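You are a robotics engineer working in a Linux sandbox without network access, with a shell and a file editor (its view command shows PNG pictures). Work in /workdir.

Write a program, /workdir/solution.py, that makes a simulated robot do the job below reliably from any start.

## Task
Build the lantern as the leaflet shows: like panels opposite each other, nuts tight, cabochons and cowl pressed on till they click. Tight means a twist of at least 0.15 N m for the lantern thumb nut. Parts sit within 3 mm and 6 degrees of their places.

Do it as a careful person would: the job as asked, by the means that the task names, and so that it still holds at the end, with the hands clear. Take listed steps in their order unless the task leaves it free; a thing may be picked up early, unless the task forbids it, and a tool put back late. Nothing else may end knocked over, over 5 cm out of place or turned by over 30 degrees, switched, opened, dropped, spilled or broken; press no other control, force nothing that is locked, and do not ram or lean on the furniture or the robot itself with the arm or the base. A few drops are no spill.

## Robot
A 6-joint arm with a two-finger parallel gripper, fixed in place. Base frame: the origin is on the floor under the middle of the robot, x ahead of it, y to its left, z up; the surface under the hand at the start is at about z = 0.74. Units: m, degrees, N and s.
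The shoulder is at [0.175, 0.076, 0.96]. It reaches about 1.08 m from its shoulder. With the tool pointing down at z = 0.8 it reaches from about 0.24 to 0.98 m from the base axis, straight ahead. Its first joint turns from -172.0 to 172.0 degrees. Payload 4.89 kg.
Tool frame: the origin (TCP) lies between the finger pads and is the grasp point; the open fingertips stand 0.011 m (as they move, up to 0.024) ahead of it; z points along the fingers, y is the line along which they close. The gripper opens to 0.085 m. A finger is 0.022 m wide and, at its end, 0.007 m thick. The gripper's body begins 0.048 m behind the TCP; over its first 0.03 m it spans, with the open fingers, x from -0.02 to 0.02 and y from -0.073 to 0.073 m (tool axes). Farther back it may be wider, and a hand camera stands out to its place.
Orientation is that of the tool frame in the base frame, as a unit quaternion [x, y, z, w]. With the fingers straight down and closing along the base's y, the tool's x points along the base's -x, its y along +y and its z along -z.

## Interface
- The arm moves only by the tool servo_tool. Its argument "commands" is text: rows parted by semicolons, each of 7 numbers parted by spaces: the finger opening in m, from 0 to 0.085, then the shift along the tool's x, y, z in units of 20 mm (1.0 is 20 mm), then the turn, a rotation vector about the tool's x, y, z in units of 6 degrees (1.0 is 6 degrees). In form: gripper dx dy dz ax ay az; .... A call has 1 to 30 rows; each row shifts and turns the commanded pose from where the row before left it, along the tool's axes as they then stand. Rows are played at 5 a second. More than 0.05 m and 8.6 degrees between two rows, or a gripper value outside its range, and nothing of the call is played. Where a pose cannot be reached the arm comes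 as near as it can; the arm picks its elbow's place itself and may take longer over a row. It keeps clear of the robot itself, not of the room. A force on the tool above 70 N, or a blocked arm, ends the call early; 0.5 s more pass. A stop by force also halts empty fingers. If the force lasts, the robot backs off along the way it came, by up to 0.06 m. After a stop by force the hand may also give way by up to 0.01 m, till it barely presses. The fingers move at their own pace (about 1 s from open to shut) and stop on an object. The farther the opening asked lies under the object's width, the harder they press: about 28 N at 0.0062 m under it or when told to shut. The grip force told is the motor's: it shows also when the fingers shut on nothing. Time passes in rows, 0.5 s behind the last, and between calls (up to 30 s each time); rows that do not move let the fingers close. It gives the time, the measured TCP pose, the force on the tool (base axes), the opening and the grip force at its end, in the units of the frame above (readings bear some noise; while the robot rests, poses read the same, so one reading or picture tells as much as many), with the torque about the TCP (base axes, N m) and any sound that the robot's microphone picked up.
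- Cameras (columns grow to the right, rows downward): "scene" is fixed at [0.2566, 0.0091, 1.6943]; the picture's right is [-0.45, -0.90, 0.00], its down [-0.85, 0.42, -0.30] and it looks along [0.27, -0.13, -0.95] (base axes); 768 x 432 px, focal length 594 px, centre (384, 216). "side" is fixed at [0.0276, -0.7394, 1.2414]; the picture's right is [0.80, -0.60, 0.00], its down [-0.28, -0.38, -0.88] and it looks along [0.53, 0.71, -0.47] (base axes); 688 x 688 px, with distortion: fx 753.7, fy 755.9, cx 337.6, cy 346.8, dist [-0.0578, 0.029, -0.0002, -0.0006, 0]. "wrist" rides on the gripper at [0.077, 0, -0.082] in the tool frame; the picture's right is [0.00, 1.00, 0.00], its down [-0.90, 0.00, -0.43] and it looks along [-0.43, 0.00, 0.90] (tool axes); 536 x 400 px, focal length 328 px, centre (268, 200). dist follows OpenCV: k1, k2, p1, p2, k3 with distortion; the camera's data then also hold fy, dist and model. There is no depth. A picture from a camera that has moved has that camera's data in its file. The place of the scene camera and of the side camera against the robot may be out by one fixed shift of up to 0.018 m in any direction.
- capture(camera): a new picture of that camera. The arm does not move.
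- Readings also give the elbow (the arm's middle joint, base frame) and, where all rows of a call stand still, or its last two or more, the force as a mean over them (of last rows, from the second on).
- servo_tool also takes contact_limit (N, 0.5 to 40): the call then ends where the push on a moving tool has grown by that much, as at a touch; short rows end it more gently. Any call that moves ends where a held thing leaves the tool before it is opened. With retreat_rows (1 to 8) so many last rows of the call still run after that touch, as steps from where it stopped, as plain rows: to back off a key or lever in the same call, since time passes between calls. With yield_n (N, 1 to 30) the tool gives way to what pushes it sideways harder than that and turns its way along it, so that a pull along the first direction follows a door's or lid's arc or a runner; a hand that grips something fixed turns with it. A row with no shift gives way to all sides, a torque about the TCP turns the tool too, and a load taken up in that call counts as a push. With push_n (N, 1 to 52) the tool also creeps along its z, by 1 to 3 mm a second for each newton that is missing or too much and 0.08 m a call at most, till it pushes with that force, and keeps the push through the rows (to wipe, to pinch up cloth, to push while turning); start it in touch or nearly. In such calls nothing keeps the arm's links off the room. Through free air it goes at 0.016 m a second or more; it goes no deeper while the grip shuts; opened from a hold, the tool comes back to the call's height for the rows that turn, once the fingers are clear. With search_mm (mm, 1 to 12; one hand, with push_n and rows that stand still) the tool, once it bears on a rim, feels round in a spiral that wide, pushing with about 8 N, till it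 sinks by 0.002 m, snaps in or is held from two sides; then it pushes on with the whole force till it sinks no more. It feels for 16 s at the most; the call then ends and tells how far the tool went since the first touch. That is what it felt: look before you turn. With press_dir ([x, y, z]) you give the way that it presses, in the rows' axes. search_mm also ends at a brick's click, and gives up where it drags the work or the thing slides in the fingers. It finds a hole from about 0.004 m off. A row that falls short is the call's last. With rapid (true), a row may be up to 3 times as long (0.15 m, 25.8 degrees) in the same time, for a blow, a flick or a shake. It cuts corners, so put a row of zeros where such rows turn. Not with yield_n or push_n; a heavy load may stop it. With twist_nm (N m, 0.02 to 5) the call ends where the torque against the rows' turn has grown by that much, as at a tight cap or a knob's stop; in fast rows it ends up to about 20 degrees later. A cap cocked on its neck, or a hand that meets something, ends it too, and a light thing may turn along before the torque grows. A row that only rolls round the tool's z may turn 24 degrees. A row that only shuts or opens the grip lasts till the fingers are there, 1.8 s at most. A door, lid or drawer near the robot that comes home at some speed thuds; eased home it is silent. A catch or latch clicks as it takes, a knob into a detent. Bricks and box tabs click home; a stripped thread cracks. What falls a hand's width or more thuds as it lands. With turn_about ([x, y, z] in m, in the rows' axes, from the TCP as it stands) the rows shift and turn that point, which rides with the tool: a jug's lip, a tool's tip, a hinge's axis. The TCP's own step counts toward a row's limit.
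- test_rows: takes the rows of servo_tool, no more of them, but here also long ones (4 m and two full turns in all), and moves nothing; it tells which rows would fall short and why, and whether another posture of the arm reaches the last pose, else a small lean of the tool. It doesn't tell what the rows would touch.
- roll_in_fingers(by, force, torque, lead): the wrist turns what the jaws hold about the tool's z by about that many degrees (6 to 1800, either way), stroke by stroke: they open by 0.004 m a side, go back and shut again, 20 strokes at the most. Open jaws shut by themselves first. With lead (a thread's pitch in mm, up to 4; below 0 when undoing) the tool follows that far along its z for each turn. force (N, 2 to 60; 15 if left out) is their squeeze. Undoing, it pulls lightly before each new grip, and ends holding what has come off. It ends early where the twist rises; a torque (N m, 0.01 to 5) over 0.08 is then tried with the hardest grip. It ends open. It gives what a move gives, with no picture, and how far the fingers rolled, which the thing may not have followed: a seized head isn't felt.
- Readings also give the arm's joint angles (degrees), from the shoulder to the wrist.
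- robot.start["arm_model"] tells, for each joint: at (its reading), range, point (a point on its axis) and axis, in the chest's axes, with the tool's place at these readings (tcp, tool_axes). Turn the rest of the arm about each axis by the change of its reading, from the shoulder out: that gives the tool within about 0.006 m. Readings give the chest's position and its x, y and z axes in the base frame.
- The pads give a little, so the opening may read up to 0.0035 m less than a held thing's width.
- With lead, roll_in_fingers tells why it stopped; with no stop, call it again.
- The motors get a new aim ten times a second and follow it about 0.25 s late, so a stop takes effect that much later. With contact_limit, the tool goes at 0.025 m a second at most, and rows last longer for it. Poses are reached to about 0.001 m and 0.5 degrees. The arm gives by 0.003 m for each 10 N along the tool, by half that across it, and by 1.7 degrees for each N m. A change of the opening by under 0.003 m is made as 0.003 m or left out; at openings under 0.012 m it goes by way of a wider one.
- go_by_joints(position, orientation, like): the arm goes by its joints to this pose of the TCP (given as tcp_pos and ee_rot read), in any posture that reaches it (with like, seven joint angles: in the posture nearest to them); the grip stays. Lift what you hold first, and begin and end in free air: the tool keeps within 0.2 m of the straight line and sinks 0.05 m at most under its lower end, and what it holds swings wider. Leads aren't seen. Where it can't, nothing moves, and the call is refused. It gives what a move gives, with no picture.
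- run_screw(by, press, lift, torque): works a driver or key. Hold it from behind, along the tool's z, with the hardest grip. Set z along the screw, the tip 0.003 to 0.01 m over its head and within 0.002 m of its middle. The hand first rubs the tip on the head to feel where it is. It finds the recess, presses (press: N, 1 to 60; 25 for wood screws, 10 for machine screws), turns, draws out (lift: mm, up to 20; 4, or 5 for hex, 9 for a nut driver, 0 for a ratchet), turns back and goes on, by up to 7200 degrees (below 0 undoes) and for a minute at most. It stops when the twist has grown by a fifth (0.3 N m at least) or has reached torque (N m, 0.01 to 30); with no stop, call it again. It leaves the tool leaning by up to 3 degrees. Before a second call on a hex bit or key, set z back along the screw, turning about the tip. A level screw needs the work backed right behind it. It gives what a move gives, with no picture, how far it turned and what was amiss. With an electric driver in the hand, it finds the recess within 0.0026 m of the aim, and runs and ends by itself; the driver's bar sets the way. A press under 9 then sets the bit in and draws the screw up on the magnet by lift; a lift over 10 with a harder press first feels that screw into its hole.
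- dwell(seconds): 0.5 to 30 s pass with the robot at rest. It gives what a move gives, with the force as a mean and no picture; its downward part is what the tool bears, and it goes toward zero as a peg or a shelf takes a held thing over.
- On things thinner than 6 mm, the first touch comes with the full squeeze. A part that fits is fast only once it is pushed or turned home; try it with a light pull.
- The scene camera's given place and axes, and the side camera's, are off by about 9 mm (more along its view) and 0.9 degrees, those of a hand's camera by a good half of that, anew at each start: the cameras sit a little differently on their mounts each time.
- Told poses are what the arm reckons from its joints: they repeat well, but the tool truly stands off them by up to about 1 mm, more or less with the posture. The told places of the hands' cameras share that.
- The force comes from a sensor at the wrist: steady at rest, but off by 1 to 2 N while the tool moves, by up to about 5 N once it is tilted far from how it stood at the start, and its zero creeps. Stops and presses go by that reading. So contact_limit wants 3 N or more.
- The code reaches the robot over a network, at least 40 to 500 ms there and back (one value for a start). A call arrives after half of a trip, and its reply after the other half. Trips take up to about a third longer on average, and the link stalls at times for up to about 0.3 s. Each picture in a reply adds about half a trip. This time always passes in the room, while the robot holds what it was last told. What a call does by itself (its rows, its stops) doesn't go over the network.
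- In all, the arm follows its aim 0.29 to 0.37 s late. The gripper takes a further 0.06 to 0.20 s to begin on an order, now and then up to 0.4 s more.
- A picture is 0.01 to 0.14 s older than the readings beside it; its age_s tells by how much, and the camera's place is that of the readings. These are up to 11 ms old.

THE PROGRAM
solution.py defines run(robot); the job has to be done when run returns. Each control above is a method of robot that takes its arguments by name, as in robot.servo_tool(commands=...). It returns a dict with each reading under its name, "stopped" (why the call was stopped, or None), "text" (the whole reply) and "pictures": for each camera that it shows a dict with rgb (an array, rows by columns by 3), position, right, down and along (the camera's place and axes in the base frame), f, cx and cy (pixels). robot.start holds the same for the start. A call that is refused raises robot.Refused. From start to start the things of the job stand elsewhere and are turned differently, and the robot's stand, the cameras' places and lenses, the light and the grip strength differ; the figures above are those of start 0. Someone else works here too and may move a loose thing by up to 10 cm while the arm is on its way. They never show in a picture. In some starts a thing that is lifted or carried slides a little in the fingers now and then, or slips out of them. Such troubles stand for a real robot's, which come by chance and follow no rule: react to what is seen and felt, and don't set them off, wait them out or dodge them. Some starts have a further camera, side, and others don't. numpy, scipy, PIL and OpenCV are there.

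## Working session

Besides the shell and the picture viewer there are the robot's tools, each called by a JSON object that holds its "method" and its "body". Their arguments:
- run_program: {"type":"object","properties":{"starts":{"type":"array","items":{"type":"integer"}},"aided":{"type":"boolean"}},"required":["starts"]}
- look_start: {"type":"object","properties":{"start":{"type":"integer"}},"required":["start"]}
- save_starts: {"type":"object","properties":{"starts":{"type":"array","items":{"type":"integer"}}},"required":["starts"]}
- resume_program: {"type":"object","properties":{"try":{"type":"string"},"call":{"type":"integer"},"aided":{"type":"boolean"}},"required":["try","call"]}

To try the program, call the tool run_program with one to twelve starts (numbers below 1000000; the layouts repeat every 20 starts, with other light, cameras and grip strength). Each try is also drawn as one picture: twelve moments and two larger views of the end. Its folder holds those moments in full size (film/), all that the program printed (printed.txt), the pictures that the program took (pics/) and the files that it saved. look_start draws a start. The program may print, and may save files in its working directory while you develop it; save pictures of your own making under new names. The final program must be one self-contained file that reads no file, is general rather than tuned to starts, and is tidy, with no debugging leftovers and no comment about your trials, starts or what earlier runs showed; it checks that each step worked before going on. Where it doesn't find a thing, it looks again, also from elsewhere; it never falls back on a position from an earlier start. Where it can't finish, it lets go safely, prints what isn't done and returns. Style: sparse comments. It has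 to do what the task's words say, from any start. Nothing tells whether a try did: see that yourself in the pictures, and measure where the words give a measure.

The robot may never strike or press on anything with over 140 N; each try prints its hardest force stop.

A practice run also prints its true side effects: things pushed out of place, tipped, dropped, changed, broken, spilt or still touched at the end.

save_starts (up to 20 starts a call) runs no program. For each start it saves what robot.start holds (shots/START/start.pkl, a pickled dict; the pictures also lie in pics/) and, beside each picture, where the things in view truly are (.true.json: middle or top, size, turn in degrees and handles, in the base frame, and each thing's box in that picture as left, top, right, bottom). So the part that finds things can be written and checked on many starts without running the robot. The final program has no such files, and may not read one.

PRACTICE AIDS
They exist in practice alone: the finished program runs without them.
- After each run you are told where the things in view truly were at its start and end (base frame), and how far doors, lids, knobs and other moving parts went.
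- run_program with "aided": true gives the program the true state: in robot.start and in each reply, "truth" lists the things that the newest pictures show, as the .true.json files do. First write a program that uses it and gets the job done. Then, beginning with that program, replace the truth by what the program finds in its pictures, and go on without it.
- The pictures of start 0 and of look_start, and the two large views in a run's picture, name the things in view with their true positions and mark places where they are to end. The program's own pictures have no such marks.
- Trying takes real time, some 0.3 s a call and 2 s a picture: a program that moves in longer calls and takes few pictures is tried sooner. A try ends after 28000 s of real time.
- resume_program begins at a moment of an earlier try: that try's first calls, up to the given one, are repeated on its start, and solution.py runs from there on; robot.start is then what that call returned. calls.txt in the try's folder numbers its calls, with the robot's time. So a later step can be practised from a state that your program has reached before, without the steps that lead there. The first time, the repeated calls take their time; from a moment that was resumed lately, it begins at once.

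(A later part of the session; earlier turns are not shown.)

```bash
cd /workdir/w; cat src/e_job.py
```

```text
# ---------------------------------------------------------------- the job

# width: between the pads; tips: the fingertips' height over the foot; waist: the height of the middle of the band
# that the pads hold; seat: the foot's height over the base plate; lead: how far over its seat it begins to go in;
# loose: how far over its seat it rests before it is fastened.
Fit = namedtuple('Fit', 'name width tips waist seat lead loose')
FITS = {'cup': Fit('candle cup', 44, 11.5, 15, 12, 10, 0),
        'light': Fit('tea light', 38, 9.5, 8, 24, 8, 0),
        'post': Fit('post', 16, 56, 66, -4, 103, 0),
        'panel': Fit('panel', 1.2, 57, 68, 0, 84, 0),
        'roof': Fit('roof', 42, 6, 14, 84, 15, 0),
        'nut': Fit('thumb nut', 24, 2, 9, 86, 13, 6),
        'cabochon': Fit('cabochon', 16, 5.5, 7, 86.5, 4, 1.4),
        'cowl': Fit('cowl', 48, 3, 9.5, 101.2, 6.5, 1.4)}
# rise: how far the closing fingers raise a fallen panel; raised: its pose then.
Scoop = namedtuple('Scoop', 'pos rot opening rise raised')
SYMMETRY = {'post': 90, 'panel': 180, 'roof': 90}
TILTS = (-55, 66)
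SNUG, TIGHT, ENOUGH = 0.22, 0.3, 0.18  # N m: to run a nut down, to pull it up, and the least to accept of a weak grip
SLIDE = 26  # the most that a part can slide in the fingers and still be held
GRIPS = np.array([(aside, 0, depth) for depth in (10, 7, 5, 3.5, 2, 0.5) for aside in (0, -3.5, 3.5, -6.5, 6.5)])


def seat(kind, xy=(0, 0), yaw=0, metal=None):
    place = Thing(kind, [*xy, FITS[kind].seat], turn('z', yaw))
    place.metal = metal
    return place


def leaflet_steps():
    steps = [seat('cup'), seat('light')] + [seat('post', c * ROD_PITCH) for c in CORNERS]
    steps += [seat('panel', SIDES[i] * ROD_PITCH, 90 * (i + 1), ('brass', 'copper')[i % 2]) for i in (0, 2, 1, 3)]
    steps += [seat('roof')] + [seat('nut', CORNERS[i] * ROD_PITCH) for i in (0, 2, 1, 3)]
    return steps + [seat('cabochon', s * RING_PITCH) for s in SIDES] + [seat('cowl')]


class Builder:
    def __init__(self, robot):
        self.arm = Arm(robot)
        self.bench = Bench()
        self.steps = leaflet_steps()
        self.held = self.held_width = self.taken_at = None
        self.last_seen, self.astray = np.zeros(3), False
        self.setbacks, self.snags = 0, []

    # ---- getting about

    def obstacles(self, than=None):
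        return self.bench.others(than) + self.bench.scenery

    def target(self, place):
        return place.carried_by(self.bench.base.pos, self.bench.base.rot)

    def in_hand(self):
        return self.held.carried_by(self.arm.pos, self.arm.rot)

    def cruising_height(self, rot):
        """The TCP height at which the hand and what it holds pass over everything."""
        lowest = Thing('hand', np.zeros(3), rot, swept_hand(16, 85)).bottom
        if self.held:
            hanging = self.held.carried_by(np.zeros(3), rot)
            lowest = min(lowest, hanging.bottom - np.clip(hanging.top - lowest - 10, 0, 20))
        return max([t.top for t in self.bench.others()] + [self.bench.table]) + 14 - lowest

    def rise(self):
        arm = self.arm
        z = self.cruising_height(arm.aim_rot)
        if arm.aim[2] < z - 1:
            arm.move([*arm.aim[:2], z], step=25)

    def travel(self, pos, rot):
        """Goes over the things to pos, or to above it if it lies too low."""
        arm = self.arm
        self.rise()
        z = max(self.cruising_height(rot), self.cruising_height(DOWN))
        if arm.aim[2] < z - 4:
            arm.move([*arm.aim[:2], z])
        halfway = (arm.aim + pos)[:2] / 2
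        if norm(halfway) < BODY + 30 and norm((arm.aim - pos)[:2]) > 200:
            arm.move([*halfway * (BODY + 90) / norm(halfway), max(z, pos[2])])
        arm.swing(np.array([*pos[:2], max(z, pos[2])]), rot)

    def face(self, pos, rot):
        """Makes the turn to rot over the things, unless it is slight."""
        if abs(tool_yaw(rot) - tool_yaw(self.arm.aim_rot)) > 5:
            self.travel(pos, rot)

    def look_from(self, pos, rot):
        """Takes a picture from pos or from as near to it as there is room and reach."""
        scenery = self.bench.scenery
        pos = np.array([*pos[:2], max(pos[2], self.cruising_height(rot))])
        for _ in range(20):
            room = clearance(Thing('hand', pos, rot, swept_hand(85, 85)), scenery)
            if room > 25 and norm(pos[:2]) > BODY - 30 and wrist_fits(pos, rot, scenery):
                break
            pos += 15 * towards_easy_reach(pos)
        self.travel(pos, rot)
        return self.arm.look()

    def view_of(self, point, distance, yaw, tilt=0, aside=0):
        rot = tool(yaw, tilt)
        return self.look_from(point - rot @ (CAMERA_AT + distance * CAMERA_ALONG + [0, aside, 0]), rot)

    def views_around(self, point, distance):
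        self.arm.opening = 85
        yaws = (65, 0, -75) if tool_yaw(self.arm.aim_rot) > 0 else (-75, 0, 65)
        return [self.view_of(point, distance, yaw) for yaw in yaws]

    # ---- looking

    def sweep(self, shift):
        arm, views = self.arm, []
        arm.opening = 85
        height = self.bench.table + 340
        arm.move([*arm.aim[:2], height])
        stations = [(y + (0, 45, 90, -60)[shift], (i + shift) % 2) for i, y in enumerate(range(-540, 200, 120))]
        for y, far in stations[::1 if arm.aim[1] < -200 else -1]:
            views.append(self.look_from((420 + 170 * far, y, height), tool(0, 18 * far)))
        arm.gains[:] = white_balance(views)
        return views

    def find_base(self):
        for shift in range(3):
            views = self.sweep(shift)
            base = self.bench.find_base(views)
            if base:
                return base, views
        raise Impasse('the lantern base was not found')

    def survey(self):
        bench = self.bench
        bench.base, views = self.find_base()
        bench.scenery = find_leaflet(views, bench.table)
        views += [self.view_of(bench.base.pos + 30 * UP, *station) for station in (
            (270, 0, 20, 60), (230, 70, 0, -30), (230, 0, -14), (230, -80, 0, 30), (320, -110, 12))]
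        bench.base = calibrate(bench.base, views)
        log('mount', self.arm.mount, bench.base.pos, heading(bench.base.rot))
        bench.table = bench.base.pos[2] - PLATE
        bench.scenery = find_leaflet(views, bench.table)
        bench.map_table(views)
        for kind in ('roof', 'post', 'panel', 'cowl', 'cup', 'light', 'nut', 'cabochon'):
            bench.take_stock(kind, views, self.missing(kind))
        posts = [t.pos for t in bench.loose if t.kind == 'post']
        if posts and bench.trays and self.missing('post') + self.missing('panel'):
            rack = min(bench.trays, key=lambda t: norm(t.pos - posts[0]))
            views = self.views_around(rack.pos + 30 * UP, 300)
            for kind in ('post', 'panel'):
                bench.take_stock(kind, views, self.missing(kind))

    def missing(self, kind):
        return sum(s.kind == kind for s in self.steps) - sum(t.kind == kind for t in self.bench.loose)

    def look_for(self, kind, views):
        known = len(self.bench.loose)
        self.bench.take_stock(kind, views, self.missing(kind))
        for part in self.bench.loose[known:]:
            part.doubtful = kind == 'panel'

    def part_for(self, place):
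        """The loose part to take next. Looks round where one went missing and, if none is known, all over the table."""
        bench, kind = self.bench, place.kind
        metals = {step.metal for step in self.steps if step.kind == kind}

        def rank(part):
            away = norm((part.middle - bench.base.pos)[:2])
            return away > 75, not (part.upright and self.grasps(part)), part.upright, part.metal != place.metal, away

        if self.astray and self.missing(kind):
            self.look_for(kind, self.views_around(np.array([*self.last_seen[:2], bench.table + TRAY]), 280))
        self.astray = False
        for shift in range(5):
            parts = [t for t in bench.loose if t.kind == kind and t.metal in metals]
            if parts:
                return min(parts, key=rank)
            if shift < 4:
                views = self.sweep(shift)
                bench.map_table(views)
                self.look_for(kind, views)
        raise Impasse(f'no {FITS[kind].name} was found')

    def track_lantern(self, views, others=()):
        """Brings the lantern's pose up to date. Returns whether it is about where it was thought to be."""
        bench = self.bench
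        whole = bench.whole()
        others = [*others, *bench.loose, *bench.trays]
        if sum(len(view.edges_of(whole, others)[0]) for view in views) < 150:
            return True
        seen = refine(whole, views, others, [1, 1, 0, 0, 0, 1], (4, 2.5, 1.5, 1.2))
        edges = scan(seen, views, others, np.zeros((1, 3)))[0][0]
        log('  lantern', seen.pos, heading(seen.rot), (seen.pos - whole.pos)[:2], round(wrap(heading(seen.rot) - heading(whole.rot)), 2), round(edges, 2))
        if edges > 0.36:
            bench.base = bench.base.at(seen.pos, seen.rot)
        return edges > 0.36

    def find_lantern(self):
        """Finds the lantern again after it has been moved."""
        bench = self.bench
        whole, shifts = bench.whole(), grid(120, 2.5)
        views = [self.view_of(whole.pos + 40 * UP, 380, yaw) for yaw in (-40, 0, 40)]
        others = [self.held.carried_by(view.hand.pos, view.hand.rot) for view in views if self.held]
        guesses = [whole.at(whole.pos, turn('z', a) @ whole.rot) for a in range(-45, 45, 3)]
        best = max(((edges.max(), guess.at(guess.pos + shifts[edges.argmax()])) for guess in guesses
                    for edges in scan(guess, views, bench.loose + others, shifts)[:1]), key=lambda b: b[0])[1]
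        bench.base = bench.base.at(best.pos, best.rot)
        if not self.track_lantern(views, others):
            bench.base = bench.base.at(whole.pos, whole.rot)
            raise Setback('the lantern was not found')

    def part_at(self, place, views):
        """The part that the views show at the place or a little over it, if any."""
        part, rises = self.target(place), np.arange(-1, min(FITS[place.kind].lead, SLIDE) + 2, 0.5)
        edges, colour, _ = scan(part, views, self.bench.others(), rises[:, None] * UP)
        # A panel's colour tells nothing here: the base behind it is metal too, and in the shade it looks black.
        merits = (edges - 0.11 if place.kind == 'panel' else merit(edges, colour)) - 0.002 * rises
        log('  in place', rises[merits.argmax()], round(merits.max(), 2), round(merits[2], 2))
        return part.at(part.pos + rises[merits.argmax()] * UP) if merits.max() > 0.3 else None

    def inspect(self, place):
        """Looks at the place from one side, and from all round if that leaves a doubt."""
        arm, target = self.arm, self.target(place)
        arm.opening = max(arm.opening, 60)
        rot = tool(tool_yaw(arm.aim_rot))
        self.travel([*target.pos[:2], target.top + 75] + rot @ [10, 45, 0], rot)
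        views = [arm.look()]
        part = self.part_at(place, views) if self.track_lantern(views, [target]) else None
        if part and self.is_seated(part, place):
            return part
        views = self.views_around(target.middle, 220)
        if not self.track_lantern(views):
            self.find_lantern()
        return self.part_at(place, views)

    def is_seated(self, part, place):
        return part.pos[2] - self.target(place).pos[2] < (4 if part.kind == 'panel' else 2.5)

    def confirm(self, part, views):
        """Brings a loose part's pose up to date."""
        bench = self.bench
        others = bench.others(part)
        yaws = range(-24, 25, 6) if part.kind == 'post' else [0]
        guesses = [part.at(part.pos, turn('z', a) @ part.rot) for a in yaws]
        seen = bench.settle(best_of(guesses, views, others, grid(4, 0.8))[0], views, others)
        good = min(score(seen, [view], others) for view in views)
        log('  confirm', part.kind, seen.pos, seen.pos - part.pos, round(seen.tilt, 1), round(wrap(heading(seen.rot), 90), 1), round(good, 2))
        if good < LIKELY:
            self.lose(part, 'is not where it was')
        if part in bench.loose:
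            seen = bench.way_up(seen, views, others)
        part.pos, part.rot = seen.pos, seen.rot
        if not part.upright:
            raise Setback(f'the {FITS[part.kind].name} does not stand upright')

    def miss(self, part):
        """Notes that the part has to be looked for again, around where it was."""
        if part in self.bench.loose:
            self.bench.loose.remove(part)
        self.last_seen, self.astray = part.pos, True

    def lose(self, part, why):
        self.miss(part)
        raise Setback(f'the {FITS[part.kind].name} {why}')

    # ---- taking

    def grasps(self, part, views=()):
        """Ways to take an upright part from above, as the hand's pose and opening, best first."""
        fit = FITS[part.kind]
        if part.kind in TALL:
            yaws, waist = wrap(heading(part.rot) + np.arange(0, 360, SYMMETRY[part.kind])), 5
        elif part.kind == 'roof':
            # The collar has twelve flats.
            yaws, waist = wrap(heading(part.rot) + np.arange(15, 360, 30)), fit.waist
        else:
            yaws, waist = range(-165, 166, 15), fit.waist
        under = [tray for tray in self.bench.trays if tray.distance(part.pos[None])[0] < 2]
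        tips = max([part.pos[2] + fit.tips] + [tray.top + 1.6 for tray in under])
        pos = np.array([*part.world(waist * UP)[:2], tips + tip_reach(fit.width)])
        obstacles = [t for t in self.obstacles(part) if t.top > tips - 1]
        found = []
        for yaw, spare in product(yaws, (12,) if part.kind == 'panel' else (12, 6)):
            rot = tool(yaw)
            lean = abs(part.rot[:, 2] @ rot) * (part.top - part.pos[2])
            opening = round(fit.width + spare + 2 * lean[1])
            room = clearance(Thing('hand', pos, rot, swept_hand(fit.width, opening)), obstacles)
            if room > 1 and can_lift(pos, rot, self.bench.scenery):
                cost = abs(yaw - wrap(heading(self.bench.base.rot), 90)) / 30 - min(room, 7) - spare / 5 + lean[0]
                pads = [(x, side * (opening / 2 + y), tip_reach(fit.width))
                        for x in (-10, -5, 0, 5, 10) for y in (0, 4, 8) for side in (1, -1)]
                cost += 25 * clutter(pos + np.array(pads) @ rot.T, views, [part]) * (part.kind not in LARGE)
                cost += 12 * sum(norm(pos - at) < 10 and abs(rot[:, 1] @ axes[:, 1]) > 0.8 for at, axes in self.snags)
                found.append((cost, pos, rot, opening))
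        return [g[1:] for g in sorted(found, key=lambda g: g[0])]

    def close_on(self, part, pos, width, tolerance):
        """Lowers the open hand from just over a part to pos and grips."""
        arm, opening = self.arm, self.arm.opening
        near = pos + 5 * (arm.aim - pos) / max(5, norm(arm.aim - pos))
        if arm.follow([(near, 5), (pos, 2.5)], contact_limit=6):
< truncated lines 299-612 >
...((scoop.pos - 150 * scoop.rot[:, 2])[:2])] < 30)
                 for pose, scoop in scoops.items()}
        along = panel.rot if abs(panel.rot[2, 0]) < abs(panel.rot[2, 2]) else panel.rot @ turn('y', 90)
        yaw = heading(along) + 90 * (along is panel.rot)
        path, costs = slide_path(np.array([*panel.middle[:2], yaw]), goals, blocked, footing)
        points = panel.world(PRESS_POINTS)
        merits = footing[cell_of(points[:, :2])].clip(0, 15) - 0.15 * points[:, 2] - 0.05 * norm(points - panel.middle)
        flat = abs(panel.rot[2, 1]) > 0.995 and abs(panel.middle[2] - level) < 5 and costs[0] < 50
        log('  plan', support.kind, level, flat, len(goals), path[0], path[-1], costs.round()[:12])
        if flat and costs.max() > 200:
            raise Impasse('the panel lies hemmed in')
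        return points[np.argsort(-merits)], path if flat else path[:np.argmax(costs < 5) + 4]

    def drag_poses(self, panel, press, path, level, opening):
        """The hand's poses that keep its fingertips on a point of the panel, as far along the path as there is room."""
        obstacles = [t for t in self.obstacles(panel) if t.top > level + 2]
        spins, hand = path[:, 2] - path[0, 2], swept_hand(opening, opening)

        def poses(yaw, tilt):
            for (x, y, _), spin in zip(path, spins):
                rot = tool(yaw + spin, tilt)
                xy = ([x, y, 0] + turn('z', spin) @ (press - panel.middle) - tip_reach(opening) * rot[:, 2])[:2]
                yield np.array([*xy, level - Thing('hand', np.zeros(3), rot, hand).bottom]), rot

        def is_clear(pose):
            return (norm(pose[0][:2] - 100 * pose[1][:2, 2]) > BODY - 10 and wrist_fits(*pose, self.bench.scenery)
                    and clearance(Thing('hand', *pose, hand), obstacles) > 3)

        yaws = sorted(range(-150, 151, 15), key=lambda yaw: abs(yaw + spins[-1] / 2))
        for tilt, yaw in product((0, 25, -20), yaws):
            yield list(takewhile(is_clear, poses(yaw, tilt)))

    def slide(self, panel):
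        """Drags a fallen panel with the fingertips."""
        arm, support = self.arm, self.support_of(panel)
        points, path = self.plan_slide(panel, support)
        level, best, opening = support.pos[2], [], None
        # Spread fingers turn the panel better, but need more of it and more room.
        spreads = [(point, 44) for point in points[:1] if norm(point - panel.middle) < 1]
        for press, spread in spreads + [(point, 16) for point in points[:12]]:
            for poses in self.drag_poses(panel, press, path, level, spread):
                if len(poses) > max(len(best), 1) and arm.can_lower(*poses[0], *poses[4::4][:20]):
                    best, opening = poses, spread
                if len(best) == len(path):
                    break
            if len(best) >= min(len(path), 8):
                break
        log('  slide', len(best), len(path), opening, best and (best[0][0], tool_angles(best[0][1])))
        if not best:
            raise Setback('there is no room to slide the panel')
        pos, rot = best[0]
        arm.opening = opening
        self.travel(pos, rot)
        arm.creep(pos + (panel.top - level + 8) * UP, rot)
        arm.follow([(pos - 3 * UP, 1.5)], contact_limit=4)
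        arm.push(6, rows_through(best))
        moved = flat_panel(*path[len(best) - 1], level)
        panel.pos, panel.rot = moved.pos, moved.rot
        arm.move(arm.aim + 20 * UP, step=10)

    def lay_down(self):
        """Lets the held panel lean over, if there is room on a tray and near an edge that it can be slid to."""
        obstacles = self.obstacles() + [self.bench.top()]
        for tray in sorted(self.bench.trays, key=lambda t: -t.pos[2]):
            for pose, side in product(overhangs(tray), (0, 180)):
                flat = flat_panel(*pose, tray.pos[2])
                inward = flat.at(flat.pos - 20 * flat.rot[:, 2])
                rot = flat.rot @ turn('x', -70) @ turn('z', side) @ self.held.rot.T
                pos = inward.pos - rot @ self.held.pos
                if (clearance(inward, [t for t in obstacles if t.top > flat.top]) > 12 and abs(tool_yaw(rot)) < 120
                        and clearance(Thing('hand', pos, rot, swept_hand(2, 14)), obstacles) > 8
                        and next(self.face_grasps(flat, obstacles), None) and self.arm.can_lower(pos, rot)):
                    return self.set_down(pos, rot)
        pos, rot = self.free_spot(0)
        self.set_down(pos, rot @ turn('x', 20))

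    def lay_flat(self, panel, obstacles):
        """Takes a steep panel wherever it has a free edge and lays it down."""
        for angle, aside in product((0, 90), (0, 13, -13, 26, -26)):
            shifted = panel.spun('y', angle)
            shifted.pos += aside * shifted.rot[:, 0]
            scoop = next(self.face_grasps(shifted, obstacles), None)
            if scoop and not scoop.rise:
                self.scoop(panel, *scoop)
                self.lift()
                return self.lay_down()
        raise Setback('there is no room to take the panel')

    def retrieve(self, panel):
        """Takes a fallen panel by its faces or, if it offers no end, moves it so that it will."""
        obstacles = self.obstacles(panel) + [self.bench.top()]
        scoop = next(self.face_grasps(panel, obstacles), None)
        if scoop:
            self.scoop(panel, *scoop)
        elif abs(panel.rot[2, 1]) > 0.75:
            self.slide(panel)
        else:
            self.lay_flat(panel, obstacles)

    def fetch(self):
        """Takes a part for the next step. The panels may go in in any order, so the one taken decides the place."""
        place = self.steps[0]
        for _ in range(10):
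            part = self.part_for(place)
            if part.doubtful or not (part.upright and self.grasps(part)):
                part = self.close_look(part)
            if part.upright and self.grasps(part):
                self.pick(part)
            elif part.kind == 'panel':
                self.retrieve(part)
            elif part.kind == 'roof':
                self.take_by_collar(part)
            else:
                self.stand_up(part)
            if self.held:
                place = next((s for s in self.steps if (s.kind, s.metal) == (part.kind, part.metal)), place)
                self.steps.sort(key=lambda step: step is not place)
                return self.lift()
        raise Setback(f'the {FITS[place.kind].name} would not stand upright')

    # ---- putting in

    def pose_for(self, place):
        """The hand's pose that puts the held part at its place."""
        target, width = self.target(place), FITS[place.kind].width
        if place.kind in SYMMETRY:
            yaws = tool_yaw(target.rot @ self.held.rot.T) + np.arange(0, 360, SYMMETRY[place.kind])
        else:
            yaws = heading(target.rot) + np.arange(0, 360, 45)
        found = []
        for yaw in wrap(yaws):
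            rot = tool(yaw)
            pos = target.pos - rot @ self.held.pos
            hand = Thing('hand', pos, rot, swept_hand(width, width + 9))
            room = clearance(hand, [t for t in self.obstacles() if t.top > hand.bottom - 1])
            cost = abs(yaw - tool_yaw(self.arm.aim_rot)) / 45 + abs(yaw) / 90 - min(room, 10)
            found.append((cost + 50 * (not wrist_fits(pos, rot, self.bench.scenery)), pos, rot))
        return min(found, key=lambda f: f[0])[1:]

    def height_over(self, place):
        return self.in_hand().pos[2] - self.target(place).pos[2]

    def bring(self, place):
        """Brings the held part to just over its place."""
        arm, fit = self.arm, FITS[place.kind]
        for _ in range(3):
            pos, rot = self.pose_for(place)
            self.travel(pos + (fit.lead + 23) * UP, rot)
            view = arm.look()
            self.check_hold(view)
            if self.track_lantern([view], [self.in_hand()]):
                break
            # The roof would hide the lantern from the camera.
            if place.kind == 'roof':
                self.set_down(*self.taken_at)
            self.find_lantern()
            if not self.held:
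                raise Setback('the lantern is not where it was')
        pos, rot = self.pose_for(place)
        self.face(pos, rot)
        arm.creep(pos + (fit.lead + (24 if place.kind == 'panel' else 6)) * UP, rot)
        log('  over', arm.pos - pos, tool_angles(rot))

    def lower(self, place):
        """Lowers the held part till it touches, slowly where it goes in and where it comes to rest."""
        arm, fit = self.arm, FITS[place.kind]
        last = height = self.height_over(place)
        legs, end, xy = [], fit.loose - 3, arm.aim[:2]
        for z, step in ((fit.lead + 3, 3), (fit.lead - 5, 1.5), (fit.loose + 7, 5), (end, 1.5)):
            if max(z, end) < last - 0.5:
                last = max(z, end)
                legs.append((np.array([*xy, arm.pos[2] - height + last]), step))
        if legs:
            arm.follow(legs, contact_limit=6)
        log('  lowered', round(self.height_over(place), 1), arm.pos[:2] - xy, arm.force, (arm.reading['stopped'] or '')[:50])

    def has_arrived(self, place):
        fit = FITS[place.kind]
        if not self.holding():
            self.lose(self.in_hand(), 'left the fingers')
        if self.height_over(place) > fit.loose + 1.8:
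            self.check_hold(self.arm.look())
        return self.height_over(place) < fit.loose + 1.8

    def insert(self, place, again):
        """Lowers the held part into its place. It is pushed home only if it has been let go there in vain before."""
        fit = FITS[place.kind]
        for pushes in range(4):
            self.lower(place)
            if self.has_arrived(place):
                return
            height = self.height_over(place)
            engaged = height < fit.lead - 4
            # A part that has slid in the fingers arrives early, so it is judged once the hand is off it.
            if engaged and height < SLIDE and not fit.loose and pushes >= again:
                return
            if pushes < 3:
                self.arm.push(8, **{} if engaged else dict(search_mm=3))
        raise Setback(f'the {fit.name} did not go in')

    def tighten(self, place):
        arm, fit = self.arm, FITS['nut']
        height = self.target(place).pos[2] + fit.tips + tip_reach(fit.width) + 1.5
        for _ in range(6):
            if arm.screw(SNUG):
                arm.move([*arm.aim[:2], height], tool(0))
                if arm.pull_up(TIGHT) > ENOUGH:
                    return
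        raise Setback('the thumb nut did not come tight')

    def press(self, place):
        """Presses the part in the grip and, if it doesn't click so, with the shut fingertips on its top."""
        arm, part = self.arm, self.in_hand()
        arm.push(17)
        if arm.clicked:
            return
        self.let_go()
        touch = np.array([*part.pos[:2], part.top + tip_reach(0)])
        arm.move(touch + 7 * UP)
        arm.set_opening(0)
        arm.follow([(touch - 4 * UP, 1.5)], contact_limit=5)
        for force in (15, 21, 30):
            arm.push(force)
            if arm.clicked:
                return
        raise Setback(f'the {FITS[place.kind].name} did not click')

    # ---- the whole

    def recover(self):
        """Backs the hand out. A part that turns out to be stuck is let go, not pulled."""
        arm = self.arm
        if self.held and not self.holding():
            self.miss(self.in_hand())
            self.held = None
        arm.move(arm.aim + 3 * UP)
        if arm.follow([(arm.aim + 15 * UP, 3)], contact_limit=8) and self.held:
            self.let_go()
        try:
            self.rise()
        except Setback:
            # The arm is in its own way or at the end of its reach, so it makes for an easier posture first.
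            level = twist(turn_between(arm.aim_rot, tool(tool_yaw(arm.aim_rot))) / 3)
            arm.creep(arm.aim + 10 * UP + 15 * towards_easy_reach(arm.aim), arm.aim_rot @ level)
            self.rise()

    def put_aside(self):
        """A part that fails to go in again and again may sit badly in the fingers, so it is to be taken afresh."""
        if self.held.kind == 'panel':
            self.lay_down()
        else:
            self.set_down(*self.free_spot(0))

    def fit(self):
        """Does the next step. After a setback it goes on from whatever it then finds at the place."""
        self.setbacks, self.arm.clicked = 0, False
        tried = fastened = upset = False
        same_grip = 0
        for _ in range(12):
            place = self.steps[0]
            try:
                if upset:
                    self.recover()
                    upset = False
                same_grip = same_grip + 1 if self.held else 0
                if same_grip > 1:
                    self.put_aside()
                    tried = False
                part = self.inspect(place) if tried and not self.held else None
                if part and self.is_seated(part, place) and (fastened or not FITS[place.kind].loose):
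                    return
                if part:
                    self.pick(part)
                else:
                    if tried and not self.held:
                        self.miss(self.target(place))
                        tried = False
                    if not self.held:
                        self.fetch()
                        place = self.steps[0]
                    self.bring(place)
                tried, fastened = True, False
                self.insert(place, again=part is not None)
                if place.kind == 'nut':
                    self.tighten(place)
                elif FITS[place.kind].loose:
                    self.press(place)
                fastened = True
                self.let_go()
            except Setback as setback:
                print('Trying again:', setback)
                log('SETBACK', setback, self.arm.reading['t'], self.arm.pos, self.arm.width)
                self.setbacks += 1
                upset = True
        raise Impasse(f'the {FITS[place.kind].name} could not be fitted')

    def build(self):
        self.survey()
        while self.steps:
            log('==', self.steps[0].kind, self.arm.reading['t'])
            self.fit()
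            self.bench.fitted.append(self.steps.pop(0))

    def withdraw(self):
        """Puts a held part back where it was taken and clears the hand."""
        self.recover()
        if self.held:
            self.set_down(*self.taken_at)
        self.rise()


def run(robot):
    builder = Builder(robot)
    for stage in (builder.build, builder.withdraw):
        try:
            stage()
        except Exception as trouble:
            print('Stopped:', trouble)
            log(__import__('traceback').format_exc())
    left = [FITS[step.kind].name for step in builder.steps]
    print('Not fitted: ' + ', '.join(left) if left else 'The lantern is built.')
```

```bash
cd /workdir/w; sed -n 295,615p src/e_job.py
```

```text
        """Lowers the open hand from just over a part to pos and grips."""
        arm, opening = self.arm, self.arm.opening
        near = pos + 5 * (arm.aim - pos) / max(5, norm(arm.aim - pos))
        if arm.follow([(near, 5), (pos, 2.5)], contact_limit=6):
            self.snags.append((pos, arm.aim_rot))
            self.lose(part, 'was in the way of the fingers')
        log('  at grasp', arm.pos - pos, tool_angles(arm.rot), opening)
        arm.set_opening(width - 16)
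        if not max(0.5, width - 3 * tolerance) < arm.width < width + tolerance:
            log('  width', arm.width)
            arm.set_opening(opening)
            self.lose(part, 'did not come between the fingers')
        self.held, self.held_width = part.seen_from(arm.pos, arm.rot), arm.width
        self.taken_at = pos, arm.aim_rot
        if part in self.bench.loose:
            self.bench.loose.remove(part)

    def pick(self, part):
        arm, fit, views = self.arm, FITS[part.kind], []

        def plan():
            grasps = self.grasps(part, views[:1])
            if not grasps:
                raise Setback(f'there is no room to take the {fit.name}')
            arm.opening = grasps[0][2]
            return grasps[0][:2]

        pos, rot = plan()
        above = part.top + 10 + tip_reach(fit.width)
        # A panel seen edge on tells little, so it is looked at from either side.
        for station in [(20, 55, 0), (20, -55, 0)] if part.kind == 'panel' else [(0, 0, -70)]:
            self.travel(pos + rot @ station, rot)
            views.append(arm.look())
        self.confirm(part, views)
        pos, rot = plan()
        if part.kind == 'panel':
            self.travel(pos, rot)
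        else:
            self.face(pos, rot)
            arm.creep([*pos[:2], above], rot)
            self.confirm(part, views + [arm.look()])
            pos, rot = plan()
            self.face(pos, rot)
        arm.creep([*pos[:2], above - 4], rot)
        self.close_on(part, pos, fit.width, 1.3)
        self.square_up()

    def square_up(self):
        """The closing pads centre a part and set its faces along them."""
        part = self.held
        x = part.world(FITS[part.kind].waist * UP)[0]
        self.held = part.at([x, 0, part.pos[2]], DOWN @ turn('z', heading(DOWN @ part.rot) * (part.kind == 'roof')))
        log('  held', self.held.pos, self.arm.width, self.arm.reading['grasp_force'])

    def lift(self):
        self.arm.move(self.arm.aim + 14 * UP, step=5, contact_limit=12)
        self.rise()

    def holding(self):
        arm = self.arm
        return self.held is not None and max(0.5, self.held_width - 6, arm.opening) < arm.width < self.held_width + 4

    def check_hold(self, view):
        """Finds out whether the held part is still there, and how far it has slid."""
        if not self.holding():
            self.lose(self.in_hand(), 'left the fingers')
        if self.held.kind == 'panel':
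            return
        part, others, slides = self.in_hand(), self.bench.others(), np.arange(-3, SLIDE, 0.5)
        if part.kind == 'roof':
            guesses = [part.at(part.pos, turn('z', a) @ part.rot) for a in range(-16, 17, 2)]
            part = best_of(guesses, [view], others, -slides[:, None] * UP)[0]
            part = refine(part, [view], others, [0.5, 0.5, 2, 0, 0, 2], (4, 2.5, 1.5, 1.2))
            log('  hold roof', part.pos - self.in_hand().pos, heading(part.rot @ self.in_hand().rot.T), score(part, [view], others))
        else:
            edges = scan(part, [view], others, -slides[:, None] * UP)[0]
            slide = slides[edges.argmax()]
            log('  hold', round(edges[6], 2), slide, round(edges.max(), 2))
            slide *= edges.max() > edges[slides == 0][0] + 0.05
            if slide > 1.6 or slide < -1.6 and part.kind == 'post':
                part = refine(part.at(part.pos - slide * UP), [view], others, [0.1, 0.1, 2, 0, 0, 0])
                log('  SLID', part.pos - self.in_hand().pos)
            elif slide <= -1 and part.kind == 'nut':
                # A nut that seems to have risen sits farther from the camera.
                ray = part.middle - view.camera()[0]
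                part = part.at(part.pos - slide * (UP - ray / ray[2]))
                log('  OFFSET', part.pos - self.in_hand().pos)
        self.held = part.seen_from(self.arm.pos, self.arm.rot)

    def let_go(self):
        arm = self.arm
        if arm.opening < arm.width + 1:
            arm.set_opening(arm.width + 9)
        self.held = None
        arm.move(arm.aim + 30 * UP, step=10)

    def set_down(self, pos, rot):
        arm = self.arm
        self.travel(pos, rot)
        arm.follow([(pos + 8 * UP, 5), (pos - 3 * UP, 1.5)], contact_limit=4)
        self.miss(self.in_hand())
        log('  set down', self.last_seen, tool_angles(rot), arm.pos - pos, arm.width)
        self.let_go()
        self.travel(arm.aim, tool(tool_yaw(rot)))

    # ---- parts that lie badly

    def turns(self, part):
        """Ways to hold and turn a part, as the hand's yaw and its tilt before and after, best first."""
        axis, options = part.rot[:, 2], []
        rests = [t for t in (0, *LOOKS[part.kind][2]) if t == 0 or t < part.tilt - 15]
        first, step = (heading(part.rot), 90) if part.kind in TALL else (np.degrees(np.arctan2(axis[1], axis[0])), 15)
        for yaw in wrap(first + np.arange(0, 360, step)):
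            across = tool(yaw)[:, 1]
            askew = np.degrees(np.arcsin(min(1, abs(across @ axis))))
            lean = np.degrees(np.arctan2(np.cross(UP, axis) @ across, axis[2]))
            tilts = {*range(-54, 64, 9), TILTS[1], np.clip(round(lean), *TILTS)}
            ends = {*tilts, *np.clip([round(tilt - lean) for tilt in tilts], *TILTS)}
            for tilt, end in product(tilts, ends):
                costs = [200 + min(askew, 90 - askew) / 3] if end == tilt else []
                for rest in rests if askew < 7 else []:
                    short = abs(abs(wrap(lean + end - tilt)) - rest)
                    # The cup can't stand on its peg, so it has to come upright in an upright hand.
                    if part.kind == 'cup' and rest == 0 and (end or short > 4):
                        continue
                    if short < (4 if part.kind == 'post' else 18):
                        costs.append(rest + short)
                if costs:
                    options.append((min(costs) + abs(tilt) / 8 + abs(end) / 8 + abs(yaw) / 30, yaw, tilt, end))
        return [option[1:] for option in sorted(options)]

    def turning_grasps(self, part):
        """Ways to take a part that is tipped or hemmed in, with the tilt at which to set it down, best first."""
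        waist, obstacles = part.world(FITS[part.kind].waist * UP), self.obstacles(part) + [self.bench.top()]
        for yaw, tilt, end in self.turns(part):
            rot, after = tool(yaw, tilt), tool(0, end)
            span = (part.world(part.shape.corners) - waist) @ rot[:, 1]
            width = round(np.ptp(span))
            if width > 76 or not can_lift(waist, rot, obstacles):
                continue
            middle = waist + rot @ [0, (span.max() + span.min()) / 2, -tip_reach(width)]
            hand = Thing('hand', middle, rot, swept_hand(width, width + 8))
            turned = part.seen_from(middle, rot).carried_by(middle, after)
            # The fingers have to stay off the table, both in taking the part and in setting it down.
            gaps = np.minimum(hand.bottom - part.bottom + GRIPS @ rot[2],
                              hand.at(middle, after).bottom - turned.bottom + GRIPS @ after[2])
            for shift in GRIPS[gaps > 1] if (gaps > 1).any() and clearance(hand, obstacles) > -6 else []:
                pos = middle + rot @ shift
                if clearance(hand.at(pos), obstacles) > 1:
                    log('  turning', round(part.tilt), yaw, tilt, end, shift, width)
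                    yield pos, rot, width, end
                    break

    def free_spot(self, tilt):
        """The hand's pose that sets the held part down on a bare piece of the table."""
        bench, margin = self.bench, self.held.shape.reach + 38
        # A part that stays tipped is best taken again when it lies crosswise.
        yaws = sorted(range(-120, 121, 30), key=lambda yaw: abs(yaw) / 200 + abs(tool(yaw, tilt) @ self.held.rot)[0, 2])
        cells = FIELD[::8, ::8][bench.elbow_room[::8, ::8] > margin]
        for xy in cells[np.argsort(norm(cells - self.arm.aim[:2]) + abs(norm(cells) - 520))]:
            if any(t.distance(np.array([[*xy, t.bottom + 4]]))[0] < margin for t in self.obstacles()):
                continue
            for yaw in yaws:
                rot = tool(yaw, tilt)
                part = self.held.carried_by(np.zeros(3), rot)
                pos = np.array([*(xy - part.middle[:2]), bench.table - part.bottom])
                behind = pos[:2] - np.outer([70, 140, 210], rot[:2, 2])
                if (bench.elbow_room[cell_of(behind)].min() > 25
                        and wrist_fits(pos, rot, self.obstacles() + [self.bench.top()])
                        and clearance(Thing('hand', pos, rot, swept_hand(16, 85)), self.obstacles()) > 12
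                        and self.arm.can_lower(pos, rot)):
                    return pos, rot
        raise Setback('there is no free spot on the table')

    def close_look(self, part):
        """The part as it shows from near by and from three sides."""
        bench = self.bench
        views = self.views_around(part.middle, 200)
        bench.loose.remove(part)
        reach = 14 if part.kind == 'panel' else 6
        seen, good = bench.identify(part.kind, part.middle[:2], views, bench.others(), reach)
        # A panel may not have followed the fingers all the way.
        for xy in bench.toppled('panel', views) if part.kind == 'panel' and good < 0.6 else []:
            if norm(xy - part.middle[:2]) < 70:
                other, better = bench.identify('panel', xy, views, bench.others(), 18)
                if better > good and bench.is_new(other):
                    seen, good = other, better
        log('  close look', seen and seen.middle, seen and seen.tilt, seen and seen.rot[2], good)
        if good < LIKELY:
            self.lose(part, 'is not where it was')
        seen = foot_towards(seen, self.last_seen)
        seen.metal = metal_of(seen, views, bench.others()) if part.kind == 'panel' else None
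        bench.loose.append(seen)
        return seen

    def stand_up(self, part):
        """Moves a part to a free spot, turned as near to upright as one grip allows. An upright cup is kept in hand."""
        arm = self.arm
        # After a setback another grasp is tried.
        grasps = (grasp for grasp in islice(self.turning_grasps(part), 60) if arm.can_lower(*grasp[:2]))
        grasps = list(islice(grasps, self.setbacks + 1))
        if not grasps:
            raise Setback(f'there is no room to take the {FITS[part.kind].name}')
        pos, rot, width, end = grasps[-1]
        arm.opening = width + 8
        self.travel(pos, rot)
        arm.creep(pos + (part.top - part.bottom + 8) * UP, rot)
        self.close_on(part, pos, width, 4)
        if part.kind == 'cup' and self.held.carried_by(pos, DOWN).tilt < 8:
            self.square_up()
        else:
            self.lift()
            self.set_down(*self.free_spot(end))

    def take_by_collar(self, roof):
        """Takes a roof that lies askew, with the hand along its axis."""
        arm, fit, obstacles = self.arm, FITS['roof'], self.obstacles(roof) + [self.bench.top()]
        pos, opening = roof.world((fit.tips + tip_reach(fit.width)) * UP), fit.width + 12
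        hands = [Thing('hand', pos, roof.rot @ turn('z', a) @ DOWN, swept_hand(fit.width, opening))
                 for a in range(15, 360, 30)]
        for hand in sorted(hands, key=lambda h: abs(tool_yaw(h.rot)) / 30 - min(clearance(h, obstacles), 7)):
            back = pos - 32 * hand.rot[:, 2]
            log('  collar', tool_yaw(hand.rot), clearance(hand, obstacles), wrist_fits(pos, hand.rot, obstacles))
            if (clearance(hand, obstacles) > 1 and wrist_fits(pos, hand.rot, obstacles)
                    and arm.can_lower(back, hand.rot, (pos, hand.rot))):
                arm.opening = opening
                self.travel(back, hand.rot)
                arm.creep(back, hand.rot)
                self.close_on(roof, pos, fit.width, 1.3)
                return self.square_up()
        raise Setback('there is no room to take the roof')

    # ---- fallen panels

    def face_grasps(self, panel, obstacles):
        """Ways to take a panel by its faces at an end. The lower finger raises it as it closes."""
        ends = [p.spun('z', 180 * (p.rot[2, 1] < 0)) for p in (panel, panel.spun('x', 180))]
        for rise, depth, end in product((0, 9, 18, 27), (22, 17, 13, 10, 7), ends):
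            raised = end.at(end.pos, end.rot @ turn('x', -rise))
            _, below, length = raised.local(end.world(LENGTH * UP))
            opening = max(14, round(2 * abs(below) + 9))
            pos = raised.world((length - depth + tip_reach(opening)) * UP)
            if raised.tilt > 66 or any(norm(pos - at) < 20 for at, _ in self.snags):
                continue
            for rot in sorted((raised.rot @ turn('z', a) @ DOWN for a in (0, 180)), key=lambda r: abs(tool_yaw(r))):
                hands = [Thing('hand', pos, rot, swept_hand(w, w)) for w in (opening, *range(2, opening, 14))]
                if rise:
                    standing = raised.pos + (FITS['panel'].tips + tip_reach(0)) * UP
                    hands.append(Thing('hand', standing, tool(tool_yaw(rot)), swept_hand(2, 14)))
                if (all(wrist_fits(h.pos, h.rot, obstacles) and clearance(h, obstacles) > 0.5 for h in hands)
                        and self.arm.can_lower(pos - 40 * rot[:, 2], rot, (pos, rot), (hands[-1].pos, hands[-1].rot))):
                    yield Scoop(pos, rot, opening, rise, raised)

    def scoop(self, panel, pos, rot, opening, rise, raised):
        arm, back = self.arm, pos - 32 * rot[:, 2]
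        arm.opening = opening
        log('  scoop', pos, rise, tool_yaw(rot), opening, raised.tilt)
        self.travel(back, rot)
        arm.creep(back, rot)
        blocked = arm.follow([(pos, 3)], contact_limit=5)
        if not blocked:
            arm.set_opening(0)
        log('  scooped', blocked, arm.width, arm.force, arm.pos - pos)
        if not 0.5 < arm.width < 6.5:
            self.snags.append((pos, rot))
            arm.set_opening(opening)
            arm.move(back, step=8)
            self.lose(panel, 'did not come between the fingers')
        self.bench.loose.remove(panel)
        self.held, self.held_width, self.taken_at = raised.seen_from(pos, rot), arm.width, (pos, rot)
        self.square_up()
        if rise:
            self.regrip(Thing('panel', raised.pos, turn('z', tool_yaw(rot))))

    def regrip(self, panel):
        """A raised panel has shifted in the fingers, so it is stood on its foot and taken again."""
        arm, fit, rot = self.arm, FITS['panel'], panel.rot @ DOWN
        pos = panel.pos + (fit.tips + tip_reach(fit.width)) * UP
        arm.move(arm.aim + 32 * UP, step=6)
        arm.move(pos + (LENGTH - fit.tips + 8) * UP, rot)
        arm.follow([(pos, 1.5)], contact_limit=3)
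        log('  stood', arm.pos - pos, arm.force, arm.width)
        if not self.holding():
            self.lose(panel, 'left the fingers')
        arm.set_opening(13)
        self.held = None
        self.close_on(panel, pos, fit.width, 1.3)
        self.square_up()

    def support_of(self, panel):
        """The tray that the panel lies on, the rack if it reaches on to that, or else the table."""
        bench = self.bench
        for tray in sorted(bench.trays, key=lambda t: -t.pos[2]):
            points = panel.world(panel.shape.skin) if tray.pos[2] > bench.table + TRAY + 1 else panel.middle[None]
            if panel.top > tray.pos[2] - 2 and depth_in(footprint([tray], 0))[cell_of(points[:, :2])].max() > 5:
                return tray
        if not bench.front:
            stations = ((300, 90), (0, 90), (-350, -90))
            bench.map_front([self.view_of(np.array([BODY + 60, y, bench.table]), 420, yaw) for y, yaw in stations])
        log('  front', bench.front)
        return bench.top()

    def plan_slide(self, panel, support):
        """Where to press on the panel, best first, and its poses till it lies flat or, if it does, to an edge."""
        bench, level = self.bench, support.pos[2]
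        obstacles = self.obstacles(panel) + [bench.top()]
        ground, blocked = footprint([support], 0), footprint(obstacles, level + 2)
        if support.kind == 'table':
            blocked |= depth_in((bench.elbow_room == 0) & (depth_in(ground) > 8)) > 4
        footing = depth_in(ground & ~blocked & (norm(FIELD) > BODY - 15))
        scoops = {pose: scoop for pose in overhangs(support) if norm(pose[:2] - panel.middle[:2]) > 20
                  for scoop in islice(self.face_grasps(flat_panel(*pose, level), obstacles), 1)}
        if not scoops:
            self.snags.clear()
            raise Setback('there is no edge to slide the panel to')
        # A goal is the better, the more others lie beside it, and with bare table under the hand.
        goals = {pose: 15 * (7 - (norm(np.array([*scoops]) - pose) < 50).sum())
                 + 30 * (bench.elbow_room[cell_of((scoop.pos - 150 * scoop.rot[:, 2])[:2])] < 30)
                 for pose, scoop in scoops.items()}
        along = panel.rot if abs(panel.rot[2, 0]) < abs(panel.rot[2, 2]) else panel.rot @ turn('y', 90)
        yaw = heading(along) + 90 * (along is panel.rot)
```

```bash
cd /workdir/w; cat src/d_arm.py; cat final.py; cat chk.py
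```

```text
# ---------------------------------------------------------------- the arm

GIVE = np.array([0.15, 0.15, 0.4])  # mm per N, across and along the tool
HEADROOM = 150  # the rise that takes a held part clear of everything


class Setback(Exception):
    """A step did not work; it can be tried again."""


class Impasse(Exception):
    """The job can't go on."""


class Arm:
    """Moves the tool in the base frame, keeping track of the pose that it was last told."""

    def __init__(self, robot):
        self.robot = robot
        self.reading = robot.start
        self.mount, self.gains = np.zeros(6), np.ones(3)
        self.opening = min(85, self.width)
        self.clicked = False
        self.aim, self.aim_rot = self.pos, self.rot

    @property
    def pos(self):
        return 1000 * np.array(self.reading['tcp_pos'])

    @property
    def rot(self):
        return Rotation.from_quat(self.reading['ee_rot']).as_matrix()

    @property
    def width(self):
        return 1000 * self.reading['width']

    @property
    def force(self):
        return np.array(self.reading['ft_force'])

    def call(self, control, **arguments):
        try:
            return getattr(self.robot, control)(**arguments)
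        except self.robot.Refused as refusal:
            raise Setback(f'the robot refused: {refusal}') from refusal

    def commands(self, rows):
        scaled = [(self.opening / 1000, *row[:3] / 20, *row[3:] / 6) for row in rows]
        return ';'.join(' '.join(f'{x:.5f}' for x in row) for row in scaled)

    def can_lower(self, pos, rot, *then):
        """Asks the robot whether it can bring the hand down to a pose and go on through further ones."""
        over = pos + HEADROOM * UP
        poses = [(self.aim, self.aim_rot), (np.array([500, 0, 1000]), DOWN),
                 (over, tool(tool_yaw(rot)) if is_tilted(rot) else rot), (over, rot), (pos, rot), *then]
        return 'short' not in self.call('test_rows', commands=self.commands(rows_through(poses)))['text']

    def play(self, rows, **options):
        """Plays rows of a shift and a turn, in the tool's axes. Returns why they were stopped, if they were."""
        for first in range(0, len(rows), 30):
            self.reading = self.call('servo_tool', commands=self.commands(rows[first:first + 30]), **options)
            heard = str(self.reading.get('heard'))
            self.clicked |= 'snap' in heard or 'click' in heard
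            log('  heard', heard) if heard != 'None' else 0
            if self.reading['stopped']:
                return self.reading['stopped']
        return None

    def follow(self, legs, rot=None, still=1, **options):
        """Goes through legs of a place and a row length; the turn to rot is spread over the longest leg."""
        starts = [self.aim] + [np.asarray(pos, float) for pos, _ in legs]
        longest = np.argmax(norm(np.diff(starts, axis=0)))
        rows, now = [], self.aim_rot
        for i, (pos, step) in enumerate(legs):
            shift, spin = pos - starts[i], np.zeros(3)
            if i == longest and rot is not None:
                spin = turn_between(now, rot)
            n = int(np.ceil(max(norm(shift) / step, norm(spin) / 8.4, 1) - 1e-6))
            for _ in range(n):
                rows.append(np.r_[shift @ now, spin] / n)
                now = now @ twist(spin / n)
        stopped = self.play(rows + [np.zeros(6)] * still, **options)
        if stopped and 'contact_limit' in options and rot is None:
            way = (starts[-1] - starts[0]) / (norm(starts[-1] - starts[0]) + 1e-9)
            self.aim = starts[0] + way * (way @ (self.pos - starts[0]))
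            if norm(self.aim - self.pos) > 3:
                self.take_up()
        elif stopped:
            self.take_up()
        else:
            self.aim, self.aim_rot = starts[-1], now
        return stopped

    def take_up(self):
        self.aim, self.aim_rot = self.pos, self.rot

    def move(self, pos, rot=None, step=45, **options):
        """A move through free air. Its last row is short, which makes it end true."""
        pos, start, start_rot = np.asarray(pos, float), self.aim, self.aim_rot
        for _ in range(2):
            way = pos - self.aim
            legs = [(pos - 2 * way / norm(way), step), (pos, step)] if norm(way) > 10 else [(pos, step)]
            stopped = self.follow(legs, rot, **options)
            if stopped:
                raise Setback(stopped.split(';')[0])
            if norm(self.pos - pos) < 2.5:
                self.aim = (self.aim + self.pos) / 2
                self.aim_rot = self.aim_rot @ twist(turn_between(self.aim_rot, self.rot) / 2)
                return
            log('  MISSED', self.pos - pos, self.force)
            self.take_up()
            if norm(self.force) > 12:
                break
        # At the end of its reach the arm may be unable to go any way but back.
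        self.follow([(start, step)], start_rot)
        raise Setback('the arm did not get there')

    def creep(self, pos, rot=None):
        """A move near things, which ends at a touch."""
        self.move(pos, rot, step=12, contact_limit=8)

    def push(self, force, rows=np.zeros((6, 6)), **options):
        """Pushes down through the rows, then takes the load off the arm."""
        if self.aim_rot[2, 2] > -0.99:
            options['press_dir'] = (-self.aim_rot[2]).tolist()
        slack = np.array([*self.force[:2], 2])
        self.play([*rows, np.zeros(6), np.zeros(6)], push_n=force, **options)
        log('  pushed', force, options, self.pos - self.aim, self.force, 'snap' * self.clicked, (self.reading['stopped'] or '')[:60])
        for _ in range(3):
            load = self.force - slack
            load *= [norm(load[:2]) > 6] * 2 + [load[2] > 2]
            if load.any():
                self.play([np.r_[(GIVE * load) @ self.rot, 0, 0, 0], np.zeros(6), np.zeros(6)])
        self.take_up()

    def swing(self, pos, rot):
        """Like move, but wide turns are made upright and never through the end of the last joint's range."""
        yaw, new_yaw = tool_yaw(self.aim_rot), tool_yaw(rot)
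        if abs(new_yaw - yaw) > 20 and is_tilted(self.aim_rot):
            self.move(self.aim, tool(yaw))
        if abs(new_yaw - yaw) > 170:
            self.move((self.aim + pos) / 2, tool((yaw + new_yaw) / 2))
        if abs(new_yaw - yaw) > 20 and is_tilted(rot):
            self.move(pos, tool(new_yaw))
        self.move(pos, rot)

    def set_opening(self, opening):
        self.opening = float(np.clip(opening, 0, 85))
        self.play([np.zeros(6)] * 2)

    def screw(self, torque):
        """Turns a nut down for a while and unwinds the wrist. Returns whether the twist rose to the torque."""
        self.reading = self.call('roll_in_fingers', by=1440, force=15, torque=torque, lead=1.0)
        stopped, joints = self.reading['stopped'] or '', self.reading['joint angles']
        log('  rolled', self.reading.get('fingers rolled'), stopped, self.pos, tool_angles(self.rot), self.reading['t'])
        self.opening = min(85, self.width)
        self.play([np.r_[0, 0, 0, 0, 0, (joints[0] - joints[-1]) / 10]] * 10 + [np.zeros(6)])
        self.take_up()
        return 'twist' in stopped

    def pull_up(self, torque):
        """Turns a nut on with the hardest grip, up to the torque. Returns the highest twist met twice in a row."""
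        zero = self.call('dwell', seconds=1.5)['ft_torque'][2]
        self.set_opening(0)
        highest = last = 0
        for _ in range(24):
            self.play([np.r_[0, 0, 0, 0, 0, 1]] * 3)
            now = self.reading['ft_torque'][2] - zero
            log('    twist', round(now, 2), round(self.width, 1))
            highest, last = max(highest, min(last, now)), now
            if highest > torque:
                break
        self.take_up()
        self.set_opening(self.width + 9)
        log('  pulled up', round(highest, 2), self.pos, self.force)
        return highest

    def look(self):
        picture = self.call('capture', camera='wrist')['pictures']['wrist']
        log('look', round(self.width, 1))
        return View(picture, self.mount, self.gains, Thing('hand', self.pos, self.rot, fingers(round(self.width))))


def rows_through(poses):
    return [np.r_[(b - a) @ rot, turn_between(rot, new_rot)] for (a, rot), (b, new_rot) in zip(poses, poses[1:])]


def tool_yaw(rot):
    return np.degrees(np.arctan2(-rot[0, 1], rot[1, 1]))


def is_tilted(rot):
    return rot[2, 2] > -0.88


def wrist_fits(pos, rot, things):
    """Whether the arm reaches a tool pose with its wrist's links clear of the things."""
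    centre = pos - 242 * rot[:, 2]
    out = (centre - SHOULDER)[:2]
    bearing = np.arctan2(out[1], out[0]) - np.arcsin(134 / max(140, norm(out)))
    side = np.array([-np.sin(bearing), np.cos(bearing), 0])
    back = np.cross(side, rot[:, 2])
    if norm(back) < 0.35:
        return False
    back /= norm(back)
    links = centre + np.array([(0, 0), (100, 0), (100, -65), (100, -130)]) @ [back, side]
    roll = np.degrees(np.arctan2(back @ rot[:, 1], back @ rot[:, 0]))
    return (abs(roll) < 160 and abs(tool_yaw(rot) + np.degrees(-bearing)) < 180
            and 140 < norm(links[-1] - SHOULDER) < 812 and all(t.distance(links).min() > 62 for t in things))


def towards_easy_reach(pos):
    return np.sign(500 - norm(pos[:2])) * np.r_[pos[:2], 0] / norm(pos[:2])


def can_lift(pos, rot, things):
    return wrist_fits(pos, rot, things) and wrist_fits(pos + HEADROOM * UP, rot, [])


import glob,re,ast
text=''
for f in sorted(glob.glob('/workdir/w/src/[a-e]_*.py')):
    text+=''.join(l for l in open(f) if not l.lstrip().startswith('log(')).rstrip('\n')+'\n\n\n'
text=text.rstrip('\n')+'\n'
assert not re.search(r'(?<![.\w])log\(',text)
ast.parse(text)
open('/workdir/solution.py','w').write(text)
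print(len(text.splitlines()),'lines')
import sys,glob,re
for d in sorted(glob.glob('/workdir/runs/'+sys.argv[1]+'_*'),key=lambda d:int(d.split('start')[1])):
    L=open(d+'/log.txt').read().splitlines()
    c=lambda p:sum(bool(re.search(p,l)) for l in L)
    k=None; ev=[]
    for l in L:
        if l.startswith('=='): k=l.split()[1]
        for p,t in (('SETBACK stopped.*left','drop'),('SETBACK.*not where','moved'),('SETBACK(?!.*(left|not where))','SB'),('SLID','slid'),('MISSED','missed'),('search_mm','search'),('  slide ','slide'),('  scoop ','scoop'),('set down','setdown'),('pushed 8 {}','push8'),('pushed (15|21|30)','tippush'),('Traceback','EXC')):
            if re.search(p,l): ev.append(f'{t}:{k}')
    print(d.split('/')[-1],'snaps',c('heard.*snap'),'tight',c('rolled.*twist'),'thud',c('heard.*thud'),'crack',c('heard.*crack'),' '.join(ev))
```

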